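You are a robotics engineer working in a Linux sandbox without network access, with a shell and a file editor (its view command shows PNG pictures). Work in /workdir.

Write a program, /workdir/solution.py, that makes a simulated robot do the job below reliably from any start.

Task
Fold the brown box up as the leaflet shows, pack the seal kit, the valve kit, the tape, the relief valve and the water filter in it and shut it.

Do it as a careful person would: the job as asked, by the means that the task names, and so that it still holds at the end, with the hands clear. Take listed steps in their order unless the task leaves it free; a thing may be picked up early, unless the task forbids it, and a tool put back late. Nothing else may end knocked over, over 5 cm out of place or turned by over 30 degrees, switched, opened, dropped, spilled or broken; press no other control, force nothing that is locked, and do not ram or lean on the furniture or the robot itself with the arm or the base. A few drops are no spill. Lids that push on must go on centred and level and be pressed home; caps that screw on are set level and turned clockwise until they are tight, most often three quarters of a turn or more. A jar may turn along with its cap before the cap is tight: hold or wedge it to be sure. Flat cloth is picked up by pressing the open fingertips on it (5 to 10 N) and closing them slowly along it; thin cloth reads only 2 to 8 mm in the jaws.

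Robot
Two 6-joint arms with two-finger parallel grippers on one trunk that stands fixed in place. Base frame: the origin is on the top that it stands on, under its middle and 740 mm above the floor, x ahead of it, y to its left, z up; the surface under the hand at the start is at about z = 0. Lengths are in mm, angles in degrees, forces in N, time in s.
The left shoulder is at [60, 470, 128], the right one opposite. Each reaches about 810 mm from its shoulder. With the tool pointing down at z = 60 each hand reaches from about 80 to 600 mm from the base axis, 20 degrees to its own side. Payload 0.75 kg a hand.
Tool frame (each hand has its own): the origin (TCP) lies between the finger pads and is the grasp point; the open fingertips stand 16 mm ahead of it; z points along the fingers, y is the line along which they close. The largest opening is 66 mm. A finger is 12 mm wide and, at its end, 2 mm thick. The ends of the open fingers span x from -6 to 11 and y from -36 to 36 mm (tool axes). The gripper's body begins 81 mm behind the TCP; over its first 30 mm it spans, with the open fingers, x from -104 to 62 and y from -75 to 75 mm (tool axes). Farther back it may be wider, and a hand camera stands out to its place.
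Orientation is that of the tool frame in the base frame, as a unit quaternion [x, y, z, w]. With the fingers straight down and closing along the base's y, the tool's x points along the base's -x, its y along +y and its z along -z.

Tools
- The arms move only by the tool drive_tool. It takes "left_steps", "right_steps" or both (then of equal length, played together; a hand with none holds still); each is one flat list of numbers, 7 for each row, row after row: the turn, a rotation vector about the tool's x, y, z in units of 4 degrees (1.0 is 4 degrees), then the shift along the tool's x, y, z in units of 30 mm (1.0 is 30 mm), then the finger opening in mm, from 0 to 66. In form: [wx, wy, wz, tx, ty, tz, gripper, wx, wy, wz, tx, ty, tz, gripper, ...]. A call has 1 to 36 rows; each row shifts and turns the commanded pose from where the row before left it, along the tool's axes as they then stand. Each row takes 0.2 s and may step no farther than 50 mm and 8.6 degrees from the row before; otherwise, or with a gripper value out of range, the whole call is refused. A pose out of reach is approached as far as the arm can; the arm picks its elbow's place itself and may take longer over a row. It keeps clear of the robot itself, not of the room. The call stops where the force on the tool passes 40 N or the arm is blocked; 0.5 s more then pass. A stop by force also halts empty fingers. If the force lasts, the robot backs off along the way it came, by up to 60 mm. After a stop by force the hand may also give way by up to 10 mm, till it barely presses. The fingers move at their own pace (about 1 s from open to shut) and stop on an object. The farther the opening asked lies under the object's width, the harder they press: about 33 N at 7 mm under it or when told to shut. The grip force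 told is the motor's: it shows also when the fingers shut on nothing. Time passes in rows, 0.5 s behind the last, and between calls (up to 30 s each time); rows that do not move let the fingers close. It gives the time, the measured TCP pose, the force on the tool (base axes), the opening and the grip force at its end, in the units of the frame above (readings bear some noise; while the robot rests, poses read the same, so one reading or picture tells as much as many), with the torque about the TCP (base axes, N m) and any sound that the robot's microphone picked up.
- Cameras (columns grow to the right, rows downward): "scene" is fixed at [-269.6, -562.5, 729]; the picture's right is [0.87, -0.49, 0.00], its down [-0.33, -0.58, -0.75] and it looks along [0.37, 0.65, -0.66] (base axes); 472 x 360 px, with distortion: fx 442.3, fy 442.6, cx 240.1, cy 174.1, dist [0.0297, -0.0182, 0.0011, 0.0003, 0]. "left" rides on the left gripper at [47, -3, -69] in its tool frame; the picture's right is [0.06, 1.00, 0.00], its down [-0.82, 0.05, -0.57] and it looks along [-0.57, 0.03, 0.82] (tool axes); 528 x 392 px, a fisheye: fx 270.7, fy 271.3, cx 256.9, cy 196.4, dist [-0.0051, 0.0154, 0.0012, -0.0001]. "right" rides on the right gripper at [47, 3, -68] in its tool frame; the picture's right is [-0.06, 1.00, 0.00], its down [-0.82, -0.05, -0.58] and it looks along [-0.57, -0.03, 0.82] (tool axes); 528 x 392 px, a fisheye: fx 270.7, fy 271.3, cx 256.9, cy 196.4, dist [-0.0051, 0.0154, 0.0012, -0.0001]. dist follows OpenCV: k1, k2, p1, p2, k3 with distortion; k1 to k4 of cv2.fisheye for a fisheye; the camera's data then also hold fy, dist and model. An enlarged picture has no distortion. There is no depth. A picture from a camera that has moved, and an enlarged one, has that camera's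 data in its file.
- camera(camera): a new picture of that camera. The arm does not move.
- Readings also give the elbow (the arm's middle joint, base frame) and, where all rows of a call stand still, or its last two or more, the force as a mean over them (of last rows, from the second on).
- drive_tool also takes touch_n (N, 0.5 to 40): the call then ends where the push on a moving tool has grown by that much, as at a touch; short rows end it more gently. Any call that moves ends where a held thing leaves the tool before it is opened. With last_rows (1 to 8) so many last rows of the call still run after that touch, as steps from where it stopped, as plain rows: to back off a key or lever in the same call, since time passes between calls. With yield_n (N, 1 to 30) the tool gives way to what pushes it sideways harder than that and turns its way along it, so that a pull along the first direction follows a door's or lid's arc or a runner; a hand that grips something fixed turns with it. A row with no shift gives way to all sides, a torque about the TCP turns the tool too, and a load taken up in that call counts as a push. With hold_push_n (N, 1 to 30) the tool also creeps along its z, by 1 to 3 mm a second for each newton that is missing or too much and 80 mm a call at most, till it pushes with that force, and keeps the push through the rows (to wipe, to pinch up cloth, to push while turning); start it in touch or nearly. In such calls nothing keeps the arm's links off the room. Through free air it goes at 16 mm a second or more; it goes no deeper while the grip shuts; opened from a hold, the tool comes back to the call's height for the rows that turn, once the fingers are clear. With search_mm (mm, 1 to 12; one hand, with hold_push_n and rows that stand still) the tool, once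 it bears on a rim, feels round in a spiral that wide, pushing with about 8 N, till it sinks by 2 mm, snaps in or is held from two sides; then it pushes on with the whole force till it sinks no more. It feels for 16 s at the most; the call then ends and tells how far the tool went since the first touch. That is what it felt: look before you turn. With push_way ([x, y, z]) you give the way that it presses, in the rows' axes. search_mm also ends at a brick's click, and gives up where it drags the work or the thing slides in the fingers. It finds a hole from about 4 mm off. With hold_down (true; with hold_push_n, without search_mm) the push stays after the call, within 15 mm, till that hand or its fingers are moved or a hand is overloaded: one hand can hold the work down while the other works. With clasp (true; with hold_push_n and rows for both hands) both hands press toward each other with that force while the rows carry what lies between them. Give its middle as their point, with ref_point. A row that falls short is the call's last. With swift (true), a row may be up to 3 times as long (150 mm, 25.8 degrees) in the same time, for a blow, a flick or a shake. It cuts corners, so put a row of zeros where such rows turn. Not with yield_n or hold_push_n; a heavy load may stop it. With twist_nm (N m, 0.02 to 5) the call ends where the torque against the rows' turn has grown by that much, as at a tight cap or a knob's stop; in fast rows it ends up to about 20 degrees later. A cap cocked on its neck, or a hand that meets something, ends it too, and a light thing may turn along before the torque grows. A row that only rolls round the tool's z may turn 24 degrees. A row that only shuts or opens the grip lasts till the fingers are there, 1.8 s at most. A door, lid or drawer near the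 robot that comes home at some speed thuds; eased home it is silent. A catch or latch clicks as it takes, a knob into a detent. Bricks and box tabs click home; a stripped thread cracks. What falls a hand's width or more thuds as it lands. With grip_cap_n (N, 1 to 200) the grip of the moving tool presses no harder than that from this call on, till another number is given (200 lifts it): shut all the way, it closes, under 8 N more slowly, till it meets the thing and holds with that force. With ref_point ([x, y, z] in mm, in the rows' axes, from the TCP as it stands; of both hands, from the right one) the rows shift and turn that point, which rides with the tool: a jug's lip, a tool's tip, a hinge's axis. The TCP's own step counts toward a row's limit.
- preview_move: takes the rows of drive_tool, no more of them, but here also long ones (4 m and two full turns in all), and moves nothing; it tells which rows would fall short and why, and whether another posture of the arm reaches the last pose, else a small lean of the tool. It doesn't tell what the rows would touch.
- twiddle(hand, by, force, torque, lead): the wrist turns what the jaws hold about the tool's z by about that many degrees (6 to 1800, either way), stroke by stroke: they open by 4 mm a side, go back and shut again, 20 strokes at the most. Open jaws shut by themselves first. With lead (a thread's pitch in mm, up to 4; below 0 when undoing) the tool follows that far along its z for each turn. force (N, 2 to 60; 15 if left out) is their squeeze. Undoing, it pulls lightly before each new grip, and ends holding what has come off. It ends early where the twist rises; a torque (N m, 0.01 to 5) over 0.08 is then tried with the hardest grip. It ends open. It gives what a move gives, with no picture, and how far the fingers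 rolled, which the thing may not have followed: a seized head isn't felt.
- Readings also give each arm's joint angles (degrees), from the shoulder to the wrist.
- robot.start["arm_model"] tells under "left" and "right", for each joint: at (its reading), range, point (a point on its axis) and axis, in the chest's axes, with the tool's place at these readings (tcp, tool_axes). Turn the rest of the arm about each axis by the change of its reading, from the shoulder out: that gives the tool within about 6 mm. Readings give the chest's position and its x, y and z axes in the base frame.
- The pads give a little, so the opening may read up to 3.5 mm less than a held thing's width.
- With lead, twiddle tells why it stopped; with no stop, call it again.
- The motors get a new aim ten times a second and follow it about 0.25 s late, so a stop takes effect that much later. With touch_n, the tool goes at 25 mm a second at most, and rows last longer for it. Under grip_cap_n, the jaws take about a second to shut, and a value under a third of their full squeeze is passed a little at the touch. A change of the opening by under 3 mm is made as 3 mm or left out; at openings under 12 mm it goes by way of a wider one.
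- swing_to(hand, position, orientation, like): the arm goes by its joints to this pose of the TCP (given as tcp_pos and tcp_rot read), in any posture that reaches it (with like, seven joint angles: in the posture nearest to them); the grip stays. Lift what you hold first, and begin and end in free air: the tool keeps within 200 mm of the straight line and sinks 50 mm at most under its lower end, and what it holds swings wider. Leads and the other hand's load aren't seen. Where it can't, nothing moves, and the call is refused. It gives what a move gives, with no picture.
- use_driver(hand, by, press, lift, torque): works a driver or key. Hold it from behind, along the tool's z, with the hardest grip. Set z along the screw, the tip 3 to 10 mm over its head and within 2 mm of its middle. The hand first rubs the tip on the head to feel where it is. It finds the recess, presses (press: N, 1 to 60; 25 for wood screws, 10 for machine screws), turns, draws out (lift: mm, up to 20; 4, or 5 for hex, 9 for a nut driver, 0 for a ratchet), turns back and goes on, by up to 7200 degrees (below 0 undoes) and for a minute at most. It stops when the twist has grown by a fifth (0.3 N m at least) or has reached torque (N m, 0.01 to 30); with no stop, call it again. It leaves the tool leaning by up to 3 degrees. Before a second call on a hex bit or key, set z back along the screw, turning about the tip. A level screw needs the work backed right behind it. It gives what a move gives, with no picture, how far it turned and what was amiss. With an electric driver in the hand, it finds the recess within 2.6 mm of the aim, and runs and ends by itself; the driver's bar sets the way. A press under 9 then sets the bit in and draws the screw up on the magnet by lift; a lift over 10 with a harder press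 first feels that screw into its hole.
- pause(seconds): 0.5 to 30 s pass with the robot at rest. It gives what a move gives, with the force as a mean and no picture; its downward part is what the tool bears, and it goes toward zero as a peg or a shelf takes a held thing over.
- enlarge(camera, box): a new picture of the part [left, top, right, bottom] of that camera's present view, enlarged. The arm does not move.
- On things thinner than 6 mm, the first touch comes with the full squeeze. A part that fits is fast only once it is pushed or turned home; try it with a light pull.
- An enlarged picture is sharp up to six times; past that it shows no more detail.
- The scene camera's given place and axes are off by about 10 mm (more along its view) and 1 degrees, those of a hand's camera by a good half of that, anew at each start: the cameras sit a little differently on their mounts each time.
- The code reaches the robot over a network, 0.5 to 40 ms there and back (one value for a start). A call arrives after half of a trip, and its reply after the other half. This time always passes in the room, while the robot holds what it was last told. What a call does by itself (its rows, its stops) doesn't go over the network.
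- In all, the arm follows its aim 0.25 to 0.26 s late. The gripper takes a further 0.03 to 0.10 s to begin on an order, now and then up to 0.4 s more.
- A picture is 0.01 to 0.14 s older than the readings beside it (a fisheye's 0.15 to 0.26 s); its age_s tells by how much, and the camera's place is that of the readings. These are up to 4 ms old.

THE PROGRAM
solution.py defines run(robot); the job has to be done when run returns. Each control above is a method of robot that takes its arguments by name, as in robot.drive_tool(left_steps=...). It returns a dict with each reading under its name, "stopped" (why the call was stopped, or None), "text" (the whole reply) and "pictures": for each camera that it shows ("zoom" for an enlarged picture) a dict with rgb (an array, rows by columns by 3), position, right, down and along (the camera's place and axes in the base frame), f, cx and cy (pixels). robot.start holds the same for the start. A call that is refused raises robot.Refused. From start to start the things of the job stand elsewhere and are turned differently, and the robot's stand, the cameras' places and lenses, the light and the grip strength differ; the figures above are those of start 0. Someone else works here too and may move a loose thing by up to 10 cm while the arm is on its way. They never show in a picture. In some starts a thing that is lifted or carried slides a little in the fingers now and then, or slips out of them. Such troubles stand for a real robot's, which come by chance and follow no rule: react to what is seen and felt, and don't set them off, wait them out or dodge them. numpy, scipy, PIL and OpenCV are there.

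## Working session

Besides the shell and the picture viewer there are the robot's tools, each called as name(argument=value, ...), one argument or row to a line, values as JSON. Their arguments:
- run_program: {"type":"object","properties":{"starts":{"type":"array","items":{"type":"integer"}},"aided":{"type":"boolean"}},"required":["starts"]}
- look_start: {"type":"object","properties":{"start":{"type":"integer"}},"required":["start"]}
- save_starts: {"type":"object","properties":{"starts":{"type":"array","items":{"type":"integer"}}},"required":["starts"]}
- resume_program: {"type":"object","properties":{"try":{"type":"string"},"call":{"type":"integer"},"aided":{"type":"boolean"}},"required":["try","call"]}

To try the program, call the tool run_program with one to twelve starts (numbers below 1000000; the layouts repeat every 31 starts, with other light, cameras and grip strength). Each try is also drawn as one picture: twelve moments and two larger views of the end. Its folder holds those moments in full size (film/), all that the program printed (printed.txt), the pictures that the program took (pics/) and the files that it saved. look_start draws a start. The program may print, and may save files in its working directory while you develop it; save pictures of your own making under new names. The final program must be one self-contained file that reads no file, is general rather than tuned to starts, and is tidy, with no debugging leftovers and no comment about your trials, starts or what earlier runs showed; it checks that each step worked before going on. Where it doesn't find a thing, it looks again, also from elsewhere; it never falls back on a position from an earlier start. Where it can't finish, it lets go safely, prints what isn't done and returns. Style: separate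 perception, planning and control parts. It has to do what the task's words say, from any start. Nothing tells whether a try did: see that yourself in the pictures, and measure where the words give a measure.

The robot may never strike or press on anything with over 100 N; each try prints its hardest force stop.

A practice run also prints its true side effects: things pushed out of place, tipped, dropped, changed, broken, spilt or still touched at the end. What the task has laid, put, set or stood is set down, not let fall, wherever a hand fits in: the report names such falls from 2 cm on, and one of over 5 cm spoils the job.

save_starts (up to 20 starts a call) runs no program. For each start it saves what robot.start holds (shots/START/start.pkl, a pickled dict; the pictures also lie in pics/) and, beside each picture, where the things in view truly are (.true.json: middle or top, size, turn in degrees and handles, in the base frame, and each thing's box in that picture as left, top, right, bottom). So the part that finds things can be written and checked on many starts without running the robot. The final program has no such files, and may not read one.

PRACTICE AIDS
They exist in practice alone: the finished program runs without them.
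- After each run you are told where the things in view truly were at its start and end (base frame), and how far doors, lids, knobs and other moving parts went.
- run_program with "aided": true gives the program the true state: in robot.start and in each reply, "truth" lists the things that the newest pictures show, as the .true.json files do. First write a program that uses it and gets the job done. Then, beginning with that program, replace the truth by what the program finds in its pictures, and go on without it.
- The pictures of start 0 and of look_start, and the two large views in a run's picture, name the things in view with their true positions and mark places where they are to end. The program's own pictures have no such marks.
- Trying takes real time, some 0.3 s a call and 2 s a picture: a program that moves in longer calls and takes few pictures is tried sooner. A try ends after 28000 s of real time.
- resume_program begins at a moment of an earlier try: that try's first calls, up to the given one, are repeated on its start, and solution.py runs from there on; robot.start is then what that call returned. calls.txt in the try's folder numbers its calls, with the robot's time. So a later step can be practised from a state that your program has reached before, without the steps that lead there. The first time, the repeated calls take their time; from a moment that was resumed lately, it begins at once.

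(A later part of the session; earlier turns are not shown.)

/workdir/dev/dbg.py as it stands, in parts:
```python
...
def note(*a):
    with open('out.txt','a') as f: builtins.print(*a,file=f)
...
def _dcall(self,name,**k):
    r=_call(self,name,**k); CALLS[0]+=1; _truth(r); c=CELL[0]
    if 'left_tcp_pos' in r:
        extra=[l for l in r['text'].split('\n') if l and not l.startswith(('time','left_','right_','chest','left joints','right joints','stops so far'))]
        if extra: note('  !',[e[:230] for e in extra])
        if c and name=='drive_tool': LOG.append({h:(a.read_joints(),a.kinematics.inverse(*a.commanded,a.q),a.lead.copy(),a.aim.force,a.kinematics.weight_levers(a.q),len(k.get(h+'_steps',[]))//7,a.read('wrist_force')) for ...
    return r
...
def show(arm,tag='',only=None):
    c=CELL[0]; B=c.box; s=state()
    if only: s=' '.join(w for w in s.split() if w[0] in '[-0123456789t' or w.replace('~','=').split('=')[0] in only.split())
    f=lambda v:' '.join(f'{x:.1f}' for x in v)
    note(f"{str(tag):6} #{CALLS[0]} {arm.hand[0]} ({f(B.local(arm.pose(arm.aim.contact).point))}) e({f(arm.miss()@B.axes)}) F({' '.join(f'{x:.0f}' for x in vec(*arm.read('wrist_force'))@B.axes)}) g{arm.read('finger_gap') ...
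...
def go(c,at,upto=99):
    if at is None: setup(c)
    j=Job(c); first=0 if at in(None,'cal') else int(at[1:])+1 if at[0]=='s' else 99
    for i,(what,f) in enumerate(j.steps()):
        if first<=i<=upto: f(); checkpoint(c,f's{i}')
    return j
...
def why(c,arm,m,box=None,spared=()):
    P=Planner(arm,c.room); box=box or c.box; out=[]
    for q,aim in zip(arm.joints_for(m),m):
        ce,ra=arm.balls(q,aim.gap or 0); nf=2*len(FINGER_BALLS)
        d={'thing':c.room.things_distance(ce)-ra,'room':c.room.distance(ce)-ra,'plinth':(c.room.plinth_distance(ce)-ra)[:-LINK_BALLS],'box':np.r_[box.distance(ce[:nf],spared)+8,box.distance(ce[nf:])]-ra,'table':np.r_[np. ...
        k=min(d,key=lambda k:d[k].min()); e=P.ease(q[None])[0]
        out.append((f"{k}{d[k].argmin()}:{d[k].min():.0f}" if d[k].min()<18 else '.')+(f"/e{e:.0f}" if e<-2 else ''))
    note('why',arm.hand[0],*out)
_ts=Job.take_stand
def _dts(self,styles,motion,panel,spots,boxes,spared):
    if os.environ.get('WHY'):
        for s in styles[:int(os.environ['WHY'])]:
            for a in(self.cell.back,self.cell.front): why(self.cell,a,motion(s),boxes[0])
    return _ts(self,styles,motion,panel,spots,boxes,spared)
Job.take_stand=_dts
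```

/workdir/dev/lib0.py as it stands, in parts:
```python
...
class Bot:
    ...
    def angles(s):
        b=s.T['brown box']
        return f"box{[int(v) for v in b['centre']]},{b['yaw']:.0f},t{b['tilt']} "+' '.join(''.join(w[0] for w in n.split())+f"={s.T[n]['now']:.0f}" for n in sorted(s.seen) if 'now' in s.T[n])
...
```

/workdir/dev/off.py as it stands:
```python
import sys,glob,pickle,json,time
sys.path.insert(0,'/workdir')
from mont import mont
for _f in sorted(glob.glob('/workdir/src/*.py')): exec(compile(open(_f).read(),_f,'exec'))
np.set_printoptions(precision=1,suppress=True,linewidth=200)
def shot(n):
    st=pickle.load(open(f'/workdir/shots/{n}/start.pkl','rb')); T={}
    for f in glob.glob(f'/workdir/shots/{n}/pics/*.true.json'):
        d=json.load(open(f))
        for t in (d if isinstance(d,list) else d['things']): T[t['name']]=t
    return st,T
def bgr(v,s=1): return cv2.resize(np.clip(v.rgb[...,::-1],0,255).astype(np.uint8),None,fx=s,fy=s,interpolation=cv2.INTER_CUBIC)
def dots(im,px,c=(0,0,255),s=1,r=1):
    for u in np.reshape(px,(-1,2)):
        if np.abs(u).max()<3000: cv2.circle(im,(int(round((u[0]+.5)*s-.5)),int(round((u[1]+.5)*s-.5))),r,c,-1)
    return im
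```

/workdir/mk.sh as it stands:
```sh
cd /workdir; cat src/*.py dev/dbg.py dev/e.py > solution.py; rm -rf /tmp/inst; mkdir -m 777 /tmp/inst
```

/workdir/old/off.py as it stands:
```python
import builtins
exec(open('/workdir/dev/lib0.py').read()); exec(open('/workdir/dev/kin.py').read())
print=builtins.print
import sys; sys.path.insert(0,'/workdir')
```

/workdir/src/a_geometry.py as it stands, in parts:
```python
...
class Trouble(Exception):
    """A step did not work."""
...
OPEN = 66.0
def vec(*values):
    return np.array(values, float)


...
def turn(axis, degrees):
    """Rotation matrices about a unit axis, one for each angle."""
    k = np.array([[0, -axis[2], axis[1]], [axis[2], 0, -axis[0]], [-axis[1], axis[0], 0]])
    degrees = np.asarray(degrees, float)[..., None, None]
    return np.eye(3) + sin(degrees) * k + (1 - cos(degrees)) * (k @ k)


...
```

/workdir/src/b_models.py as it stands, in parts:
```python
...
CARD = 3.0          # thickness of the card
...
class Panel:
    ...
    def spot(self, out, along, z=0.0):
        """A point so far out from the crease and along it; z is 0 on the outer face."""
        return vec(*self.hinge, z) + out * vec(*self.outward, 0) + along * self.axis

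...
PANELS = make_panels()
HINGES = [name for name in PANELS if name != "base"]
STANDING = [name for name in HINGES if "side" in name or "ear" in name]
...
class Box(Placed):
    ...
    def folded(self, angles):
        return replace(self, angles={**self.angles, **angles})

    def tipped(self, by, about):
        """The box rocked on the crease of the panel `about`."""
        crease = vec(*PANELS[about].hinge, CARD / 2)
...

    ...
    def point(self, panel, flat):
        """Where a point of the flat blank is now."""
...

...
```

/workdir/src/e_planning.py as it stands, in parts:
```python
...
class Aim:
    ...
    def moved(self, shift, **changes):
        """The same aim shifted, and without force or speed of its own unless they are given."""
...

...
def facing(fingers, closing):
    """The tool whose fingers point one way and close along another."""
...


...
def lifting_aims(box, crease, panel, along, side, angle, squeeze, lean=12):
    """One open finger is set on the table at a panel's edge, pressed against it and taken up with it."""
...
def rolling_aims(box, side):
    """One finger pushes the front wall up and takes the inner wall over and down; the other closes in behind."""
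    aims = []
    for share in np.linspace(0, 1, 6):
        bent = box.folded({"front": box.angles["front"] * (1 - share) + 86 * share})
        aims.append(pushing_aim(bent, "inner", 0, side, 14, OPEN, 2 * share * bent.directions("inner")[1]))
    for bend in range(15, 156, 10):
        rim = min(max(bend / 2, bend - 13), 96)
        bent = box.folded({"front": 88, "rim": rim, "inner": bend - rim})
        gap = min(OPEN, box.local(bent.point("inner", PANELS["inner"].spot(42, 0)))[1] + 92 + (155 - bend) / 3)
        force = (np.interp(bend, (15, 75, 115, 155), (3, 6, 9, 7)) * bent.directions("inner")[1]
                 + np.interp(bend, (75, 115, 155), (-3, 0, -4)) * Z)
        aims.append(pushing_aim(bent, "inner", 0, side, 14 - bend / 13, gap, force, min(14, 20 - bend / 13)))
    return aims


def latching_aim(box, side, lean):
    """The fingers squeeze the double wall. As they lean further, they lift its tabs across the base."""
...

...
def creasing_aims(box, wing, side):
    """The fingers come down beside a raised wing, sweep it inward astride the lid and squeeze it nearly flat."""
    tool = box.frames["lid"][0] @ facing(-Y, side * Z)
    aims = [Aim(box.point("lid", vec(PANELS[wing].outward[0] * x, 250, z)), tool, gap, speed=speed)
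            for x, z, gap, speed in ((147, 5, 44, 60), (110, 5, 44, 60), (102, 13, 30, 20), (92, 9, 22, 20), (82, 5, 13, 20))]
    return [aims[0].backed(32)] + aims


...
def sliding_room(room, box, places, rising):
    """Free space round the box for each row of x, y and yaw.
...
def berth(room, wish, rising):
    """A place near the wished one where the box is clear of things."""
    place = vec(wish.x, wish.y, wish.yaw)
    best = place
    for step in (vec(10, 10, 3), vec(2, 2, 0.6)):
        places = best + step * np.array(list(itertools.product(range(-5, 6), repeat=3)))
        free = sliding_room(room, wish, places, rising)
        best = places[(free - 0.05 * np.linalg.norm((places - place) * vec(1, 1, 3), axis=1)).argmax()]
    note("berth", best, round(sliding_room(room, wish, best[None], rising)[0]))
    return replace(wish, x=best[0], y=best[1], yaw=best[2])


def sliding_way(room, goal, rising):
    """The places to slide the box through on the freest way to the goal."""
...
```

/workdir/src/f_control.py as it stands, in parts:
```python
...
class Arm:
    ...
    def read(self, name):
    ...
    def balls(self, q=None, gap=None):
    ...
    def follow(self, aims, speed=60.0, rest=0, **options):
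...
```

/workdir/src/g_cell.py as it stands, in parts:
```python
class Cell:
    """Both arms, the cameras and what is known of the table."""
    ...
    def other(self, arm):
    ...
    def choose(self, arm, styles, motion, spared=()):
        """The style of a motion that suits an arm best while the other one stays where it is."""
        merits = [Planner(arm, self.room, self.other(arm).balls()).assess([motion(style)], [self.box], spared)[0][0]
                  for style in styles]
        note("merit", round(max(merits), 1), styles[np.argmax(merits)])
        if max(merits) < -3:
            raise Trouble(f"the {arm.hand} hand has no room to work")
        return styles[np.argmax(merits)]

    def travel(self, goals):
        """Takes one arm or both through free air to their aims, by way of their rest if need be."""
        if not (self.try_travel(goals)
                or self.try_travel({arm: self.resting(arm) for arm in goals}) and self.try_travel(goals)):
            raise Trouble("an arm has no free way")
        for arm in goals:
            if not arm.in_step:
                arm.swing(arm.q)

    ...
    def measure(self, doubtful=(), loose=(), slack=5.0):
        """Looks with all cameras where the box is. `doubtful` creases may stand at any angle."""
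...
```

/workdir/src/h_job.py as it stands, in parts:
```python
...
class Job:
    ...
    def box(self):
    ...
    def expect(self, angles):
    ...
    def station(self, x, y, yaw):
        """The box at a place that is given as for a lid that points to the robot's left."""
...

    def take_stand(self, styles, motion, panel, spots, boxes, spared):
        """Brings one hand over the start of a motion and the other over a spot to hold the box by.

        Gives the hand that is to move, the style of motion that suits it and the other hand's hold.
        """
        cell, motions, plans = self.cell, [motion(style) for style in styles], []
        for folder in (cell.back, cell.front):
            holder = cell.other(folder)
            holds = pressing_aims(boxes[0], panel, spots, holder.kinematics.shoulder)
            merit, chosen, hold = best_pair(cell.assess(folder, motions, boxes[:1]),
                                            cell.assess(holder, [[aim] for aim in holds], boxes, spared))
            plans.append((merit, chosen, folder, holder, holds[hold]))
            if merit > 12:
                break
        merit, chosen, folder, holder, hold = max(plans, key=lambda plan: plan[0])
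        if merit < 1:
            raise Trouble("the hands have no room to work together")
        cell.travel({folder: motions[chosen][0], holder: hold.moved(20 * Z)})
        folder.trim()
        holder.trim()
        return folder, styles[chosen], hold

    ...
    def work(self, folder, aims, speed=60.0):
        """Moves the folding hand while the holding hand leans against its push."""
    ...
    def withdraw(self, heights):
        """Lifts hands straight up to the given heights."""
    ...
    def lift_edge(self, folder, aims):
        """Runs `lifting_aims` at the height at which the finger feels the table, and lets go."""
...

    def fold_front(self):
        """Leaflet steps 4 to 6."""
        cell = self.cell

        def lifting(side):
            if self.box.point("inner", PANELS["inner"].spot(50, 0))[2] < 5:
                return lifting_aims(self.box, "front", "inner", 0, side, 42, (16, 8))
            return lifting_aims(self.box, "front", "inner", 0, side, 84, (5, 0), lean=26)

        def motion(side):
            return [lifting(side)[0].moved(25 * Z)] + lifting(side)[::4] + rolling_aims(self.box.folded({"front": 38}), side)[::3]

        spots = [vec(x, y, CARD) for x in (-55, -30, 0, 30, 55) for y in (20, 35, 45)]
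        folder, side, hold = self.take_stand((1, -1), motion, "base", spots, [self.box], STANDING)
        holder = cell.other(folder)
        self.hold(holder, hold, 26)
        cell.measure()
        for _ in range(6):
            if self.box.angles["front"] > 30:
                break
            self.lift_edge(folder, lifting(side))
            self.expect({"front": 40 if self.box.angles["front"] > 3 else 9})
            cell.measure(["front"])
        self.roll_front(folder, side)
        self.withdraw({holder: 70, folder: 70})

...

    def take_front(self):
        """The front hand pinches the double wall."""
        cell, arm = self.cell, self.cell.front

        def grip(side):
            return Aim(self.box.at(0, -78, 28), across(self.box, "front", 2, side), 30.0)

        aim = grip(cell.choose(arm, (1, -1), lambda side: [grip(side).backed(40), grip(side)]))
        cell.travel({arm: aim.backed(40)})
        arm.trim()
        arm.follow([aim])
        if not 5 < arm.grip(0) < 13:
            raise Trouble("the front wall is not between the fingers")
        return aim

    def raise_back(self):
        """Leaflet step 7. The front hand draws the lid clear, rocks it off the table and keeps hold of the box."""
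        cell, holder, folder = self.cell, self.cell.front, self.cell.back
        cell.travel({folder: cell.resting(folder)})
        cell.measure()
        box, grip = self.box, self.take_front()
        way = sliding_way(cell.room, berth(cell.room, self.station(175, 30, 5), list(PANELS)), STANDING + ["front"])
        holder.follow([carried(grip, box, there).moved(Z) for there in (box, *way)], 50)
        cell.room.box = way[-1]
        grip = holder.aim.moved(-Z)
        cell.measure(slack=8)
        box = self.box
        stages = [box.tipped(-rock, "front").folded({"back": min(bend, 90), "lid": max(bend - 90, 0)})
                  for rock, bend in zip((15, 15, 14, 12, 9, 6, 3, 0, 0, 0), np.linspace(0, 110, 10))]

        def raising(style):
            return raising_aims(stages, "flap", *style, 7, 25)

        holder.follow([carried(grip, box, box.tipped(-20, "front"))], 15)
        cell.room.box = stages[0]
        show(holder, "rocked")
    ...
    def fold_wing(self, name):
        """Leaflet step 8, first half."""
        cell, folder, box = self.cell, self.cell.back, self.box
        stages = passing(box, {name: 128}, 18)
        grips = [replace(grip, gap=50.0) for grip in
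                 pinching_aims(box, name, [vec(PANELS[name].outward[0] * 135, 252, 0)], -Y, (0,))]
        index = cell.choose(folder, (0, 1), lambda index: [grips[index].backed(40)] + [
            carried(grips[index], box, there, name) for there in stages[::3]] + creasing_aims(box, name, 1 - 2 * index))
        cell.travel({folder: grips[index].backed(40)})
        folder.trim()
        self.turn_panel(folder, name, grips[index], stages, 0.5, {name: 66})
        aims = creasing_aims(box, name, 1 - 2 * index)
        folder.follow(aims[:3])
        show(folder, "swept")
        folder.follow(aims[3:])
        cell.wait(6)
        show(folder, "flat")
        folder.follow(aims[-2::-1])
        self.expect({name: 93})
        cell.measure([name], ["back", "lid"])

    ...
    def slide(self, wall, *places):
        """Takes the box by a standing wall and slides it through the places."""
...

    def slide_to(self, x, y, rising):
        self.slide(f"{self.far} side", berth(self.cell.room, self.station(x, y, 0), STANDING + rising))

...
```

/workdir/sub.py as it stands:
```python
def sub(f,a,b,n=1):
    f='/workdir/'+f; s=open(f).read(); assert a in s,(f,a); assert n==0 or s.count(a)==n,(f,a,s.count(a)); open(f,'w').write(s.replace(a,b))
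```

```bash
cd /workdir && python3 - <<'E'
from sub import sub
f='src/h_job.py'
s=open(f).read()
i=s.index('    def fold_front(self):'); j=s.index('    def take_front')
s=s[:i]+'''    def lift_front(self):
        """Leaflet step 4."""
        cell = self.cell
        if sliding_room(cell.room, self.box, vec(self.box.x, self.box.y, self.box.yaw)[None], FRONT)[0] < 6:
            self.slide_to(170, 190, 0, FRONT)

        def lifting(box, side):
            if box.point("inner", PANELS["inner"].spot(50, 0))[2] < 7:
                return lifting_aims(box.folded({"front": 0}), "front", "inner", 0, side, 42, (14, 9))
            return lifting_aims(box, "front", "inner", 0, side, 84, (5, 0), lean=26)

        def motion(side):
            aims = lifting(self.box, side)
            return [aims[0].moved(25 * Z)] + aims[::4] + lifting(self.box.folded({"front": 9}), side)[::4]

        spots = [vec(x, y, CARD) for x in (-55, -30, 0, 30, 55) for y in (20, 35, 45)]
        folder, side, hold = self.take_stand((1, -1), motion, "base", spots, [self.box], STANDING, [cell.front])
        self.hold(cell.back, hold, 26)
        cell.measure()
        for _ in range(7):
            self.lift_edge(folder, lifting(self.box, side))
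            self.expect({"front": 40 if self.box.angles["front"] > 3 else 9})
            cell.measure(["front"])
            if self.box.angles["front"] > 30:
                self.withdraw({cell.back: 70, folder: 75})
                return
        raise Trouble("the front wall does not rise")

    def roll_front(self):
        """Leaflet steps 5 and 6."""
        cell, outward = self.cell, self.box.axes @ -Y

        def motion(side):
            return [rolling_aims(self.box, side)[0].moved(16 * outward + 5 * Z)] + rolling_aims(self.box, side)[::3]

        spots = [vec(x, y, CARD) for x in (-55, -30, 0, 30, 55) for y in (20, 35, 45)]
        folder, side, hold = self.take_stand((1, -1), motion, "base", spots, [self.box], STANDING, [cell.front])
        self.hold(cell.back, hold, 22)
        cell.measure([], ["front"])
        aims = rolling_aims(self.box, side)
        folder.follow([aims[0].moved(7 * outward)])
        self.work(folder, aims[:6])
        self.work(folder, aims[6:], 30)
        show(folder, "rolled")
        self.expect({"front": 90, "rim": 82, "inner": 98})
        clicks = 0
        for lean in (0, 9) * 5:
            clicks += folder.follow([latching_aim(self.box, side, lean)], 8, rest=2).count("click")
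            show(folder, lean)
            if clicks >= 2:
                folder.grip(30)
                self.withdraw({cell.back: 70, folder: 70})
                return
        raise Trouble("the tabs have not clicked home")

'''+s[j:]
i=s.index('        box, grip = self.box, self.take_front()'); j=s.index('        stages = [box.tipped(-rock')
s=s[:i]+'''        box, grip = self.box, self.take_front()
'''+s[j:]
i=s.index('    def slide_to')
s=s[:i]+'''    def slide_to(self, x, y, yaw, rising):
        goal = berth(self.cell.room, self.station(x, y, yaw), STANDING + rising)
        self.slide(f"{self.far} side", *sliding_way(self.cell.room, goal, [
            name for name in HINGES if self.box.point(name, PANELS[name].spot(30, 0))[2] > 4]))

    def steps(self):
        """What is to be done, in order."""
        near, far = self.near, self.far
        ears = [f"{near} front ear", f"{near} back ear", f"{far} back ear", f"{far} front ear"]
        return [(f"fold the {far} side up", partial(self.fold_side, f"{far} side")),
                ("slide the blank clear of the mast", partial(self.slide_to, 168, 210, 0, [])),
                (f"fold the {near} side up", partial(self.fold_side, f"{near} side")),
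                *[(f"fold the {ear} in", partial(self.fold_ear, ear, 154)) for ear in ears],
                ("fold the front wall up", self.lift_front),
                ("slide the lid clear of the arm", partial(self.slide_to, 175, 30, 5, HINGES)),
                ("roll the front wall over and lock it", self.roll_front),
                ("fold the back wall up", self.raise_back),
                *[(f"fold the {side} wing in", partial(self.fold_wing, f"{side} wing")) for side in (near, far)],
                ("fold the flap in", self.fold_flap)]
'''
s=s.replace("def take_stand(self, styles, motion, panel, spots, boxes, spared):","def take_stand(self, styles, motion, panel, spots, boxes, spared, folders=None):").replace("for folder in (cell.back, cell.front):","for folder in folders or (cell.back, cell.front):")
open(f,'w').write(s)
sub('src/b_models.py','SLOTS =','FRONT = ["front", "rim", "inner"]\nSLOTS =')
sub('src/e_planning.py','side, 14, OPEN, 2 * share','side, 14, min(OPEN, 20 + 80 * share), 2 * share')
sub('dev/dbg.py','def _dts(self,styles,motion,panel,spots,boxes,spared):','def _dts(self,styles,motion,panel,spots,boxes,spared,*a):')
sub('dev/dbg.py','    return _ts(self,styles,motion,panel,spots,boxes,spared)','    return _ts(self,styles,motion,panel,spots,boxes,spared,*a)')
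sub('dev/dbg.py','for a in(self.cell.back,self.cell.front): why(self.cell,a,','for arm in(self.cell.back,self.cell.front): why(self.cell,arm,')
sub('dev/dbg.py',"        d={'thing'","        box=aim.box or box; oc,orr=c.other(arm).balls()\n        d={'other':(cdist(ce,oc)-orr).min(1)-5-ra,'thing'")
open('dev/dbg.py','a').write('''_ch=Cell.choose
def _dch(c,arm,styles,motion,spared=()):
    if os.environ.get('CH'):
        for s in styles[:int(os.environ['CH'])]: note(s); why(c,arm,motion(s),None,spared)
    return _ch(c,arm,styles,motion,spared)
Cell.choose=_dch
''')
E
cat > dev/e.py <<'E'
def exp(c,at):
    j=go(c,at)
E
./mk.sh; L=400 python3 dry.py 17 25 2
```

```text
== 17 50
pair 16.4 16.2 16.2
CHECKPOINT s6 175
berth [158.  200.    1.2] 14
way [148.  203.   -1.2] 14
slide 16.8
pair 16.0 15.9 15.7
CHECKPOINT s7 219
berth [167. -14.   8.] 8
way [162.5   7.4   1.2] 3
slide 1.2
CHECKPOINT s8 233
pair 15.1 14.5 17.2
EXC travel:1281 < take_stand:1452 < _dts:1881 < roll_front:1597 < go:1863 < exp:1890 < run:1832 Trouble: an arm has no free way
real 10 cpu 11 [73 154 4] 

== 25 7
pair 16.4 16.2 16.3
CHECKPOINT s6 173
berth [160.  202.    0.6] 14
way [150.  203.   -1.8] 14
slide 16.8
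pair 16.0 15.9 15.7
CHECKPOINT s7 217
berth [157.  32.   5.] 4
way [158.5 117.    2.8] 4
slide 10.6
CHECKPOINT s8 230
pair 15.0 14.5 16.4
EXC travel:1281 < take_stand:1452 < _dts:1881 < roll_front:1597 < go:1863 < exp:1890 < run:1832 Trouble: an arm has no free way
real 9 cpu 20 [70 169 18] 

== 2 HECKPOINT s4 129
pair 16.9 16.6 17.9
CHECKPOINT s5 154
pair 16.5 16.2 17.7
CHECKPOINT s6 178
pair 16.8 16.8 16.6
CHECKPOINT s7 211
berth [ 177.   -26.  -186.2] 14
way [ 172.5 -118.  -183.1] 14
slide 17.3
CHECKPOINT s8 223
pair 15.1 14.5 17.3
EXC travel:1281 < take_stand:1452 < _dts:1881 < roll_front:1597 < go:1863 < exp:1890 < run:1832 Trouble: an arm has no free way
real 9 cpu 29 [186 -96 -165] 
```

```bash
cd /workdir && python3 - <<'E'
from sub import sub
sub('src/g_cell.py','''by way of their rest if need be."""
''','''by way of their rest if need be."""
        for arm, aim in goals.items():
            if aim.gap is not None and aim.gap < arm.gap - 10:
                arm.grip(aim.gap)
''')
sub('src/e_planning.py','free - 0.05 * np.linalg.norm((places','free - 0.1 * np.linalg.norm((places')
E
./mk.sh; CH=12 L=9900 python3 dry.py 17 | awk '/CHECKPOINT s7/{f=1} f' | cut -c1-150
```

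```text
CHECKPOINT s7 219
berth [167. -12.   8.] 8
way [158.    9.2   1.2] 3
slide 1.6
CHECKPOINT s8 234
pair 15.1 14.5 17.2
EXC roll_front:1617 < go:1866 < exp:1893 < run:1835 Trouble: the tabs have not clicked home
real 9 cpu 10 [73 154 4] 
```

```bash
cd /workdir && python3 - <<'E'
from sub import sub
sub('src/e_planning.py','''    for step in (vec(10, 10, 3), vec(2, 2, 0.6)):
        places = best + step * np.array(list(itertools.product(range(-5, 6), repeat=3)))''','''    for step, count in ((vec(5, 5, 2), 7), (vec(1.5, 1.5, 0.5), 3)):
        places = best + step * np.array(list(itertools.product(range(-count, count + 1), repeat=3)))''')
sub('src/e_planning.py','free - 0.1 * np.linalg.norm((places','free - 0.15 * np.linalg.norm((places')
sub('dry.py',"text=''","text='click click'")
E
./mk.sh; CH=18 L=9900 python3 dry.py 17 | awk '/CHECKPOINT s7/{f=1} f' | cut -c1-150 | awk '/^why/{print p, $0; next} /^(\(|-?[0-9]$)/{p=$0; next} {print}'
```

```text
CHECKPOINT s7 216
berth [156.5  33.5   5.5] 3
way [157.5 117.    3.2] 3
slide 11.2
  ! ['click click']
  ! ['click click']
  ! ['click click']
  ! ['click click']
  ! ['click click']
  ! ['click click']
  ! ['click click']
CHECKPOINT s8 229
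pair 15.4 14.8 17.3
  ! ['click click']
  ! ['click click']
  ! ['click click']
  ! ['click click']
  ! ['click click']
  ! ['click click']
  ! ['click click']
  ! ['click click']
  ! ['click click']
CHECKPOINT s9 248
  ! ['click click']
1 why r . .
-1 why r . .
merit 17.9 -1
  ! ['click click']
  ! ['click click']
  ! ['click click']
  ! ['click click']
(0, 1, 10) why l plinth36:1 . . . . . . . . .
(0, 1, 0) why l plinth36:17 . . . . . . . . .
(0, -1, 10) why l plinth32:-3 . . . . . . . . .
(0, -1, 0) why l plinth32:14 . . . . . . . . .
(-50, 1, 10) why l plinth36:-19 . . . . . . . . .
(-50, 1, 0) why l plinth36:-0 . . . . . . . . .
(-50, -1, 10) why l plinth32:-20 . . . . . . . . .
(-50, -1, 0) why l plinth32:-0 . . . . . . . . .
(50, 1, 10) why l . . . . . . . . . .
(50, 1, 0) why l . . . . . . . . . .
(50, -1, 10) why l . . . . . . . . . .
(50, -1, 0) why l . . . . . . . . . .
merit 16.7 (50, 1, 0)
  ! ['click click']
  ! ['click click']
  ! ['click click']
  ! ['click click']
  ! ['click click']
  ! ['click click']
  ! ['click click']
CHECKPOINT s10 275
0 why l . box37:-4 box37:-3 box37:-1 box37:1 box37:3 box37:5 . box37:-5 box37:-6 box37:-1 box37:-4 box37:-6
1 why l . box39:12 box39:16 . ./e-100 . box32:9 . box39:10 box34:9 box34:9 box34:8 box34:7
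merit -8.5 0
EXC choose:1274 < _dch:1890 < fold_wing:1690 < go:1866 < exp:1893 < run:1835 Trouble: the left hand has no room to work
real 10 cpu 11 [73 154 4] 
```

```bash
cd /workdir && python3 - <<'E'
from sub import sub
sub('src/e_planning.py','facing(-Y, side * Z)','facing(turn(Z, 8 * PANELS[wing].outward[0]) @ -Y, side * Z)')
sub('src/e_planning.py','* x, 250, z))','* x, 255, z))')
sub('src/e_planning.py','((147, 5, 44, 60), (110, 5, 44, 60), (102, 13, 30, 20), (92, 9, 22, 20), (82, 5, 13, 20))','((150, 5, 44, 60), (111, 5, 44, 60), (103, 13, 30, 20), (93, 9, 22, 20), (83, 5, 13, 20))')
sub('src/h_job.py','* 135, 252, 0)','* 134, 257, 0)')
sub('src/h_job.py','{name: 128}, 18)','{name: 116}, 19)')
sub('src/h_job.py','stages, 0.5, {name: 66}','stages, 2, {name: 62}')
sub('src/g_cell.py','max(merits) < -3','max(merits) < -6')
sub('dev/dbg.py',"        if extra: note","        if extra and 'DRY' not in globals(): note")
E
cat > ch.sh <<'E'
#!/bin/bash
# dry-runs layout $1 and shows the choices made after checkpoint $2
cd /workdir; CH=${CH:-18} L=99000 python3 dry.py $1 | awk '/CHECKPOINT '$2' /{f=1} f' | cut -c1-150 | awk '/^why/{print p, $0; next} /^(\(|-?[0-9]$)/{p=$0; next} {print}'
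E
chmod +x ch.sh; ./mk.sh; ./ch.sh 17 s10
```

```text
CHECKPOINT s10 275
0 why l . box37:1 box37:1 box37:3 box37:5 box37:6 box37:8 box37:9 . box37:-8 box37:-8 box37:-3 box37:-6 box37:-8
1 why l . box39:17 . . ./e-100 . . box32:14 . box39:2 box39:2 box39:4 box39:3 box39:2
merit -10.8 0
EXC choose:1274 < _dch:1890 < fold_wing:1690 < go:1866 < exp:1893 < run:1835 Trouble: the left hand has no room to work
real 10 cpu 11 [73 154 4] 
```

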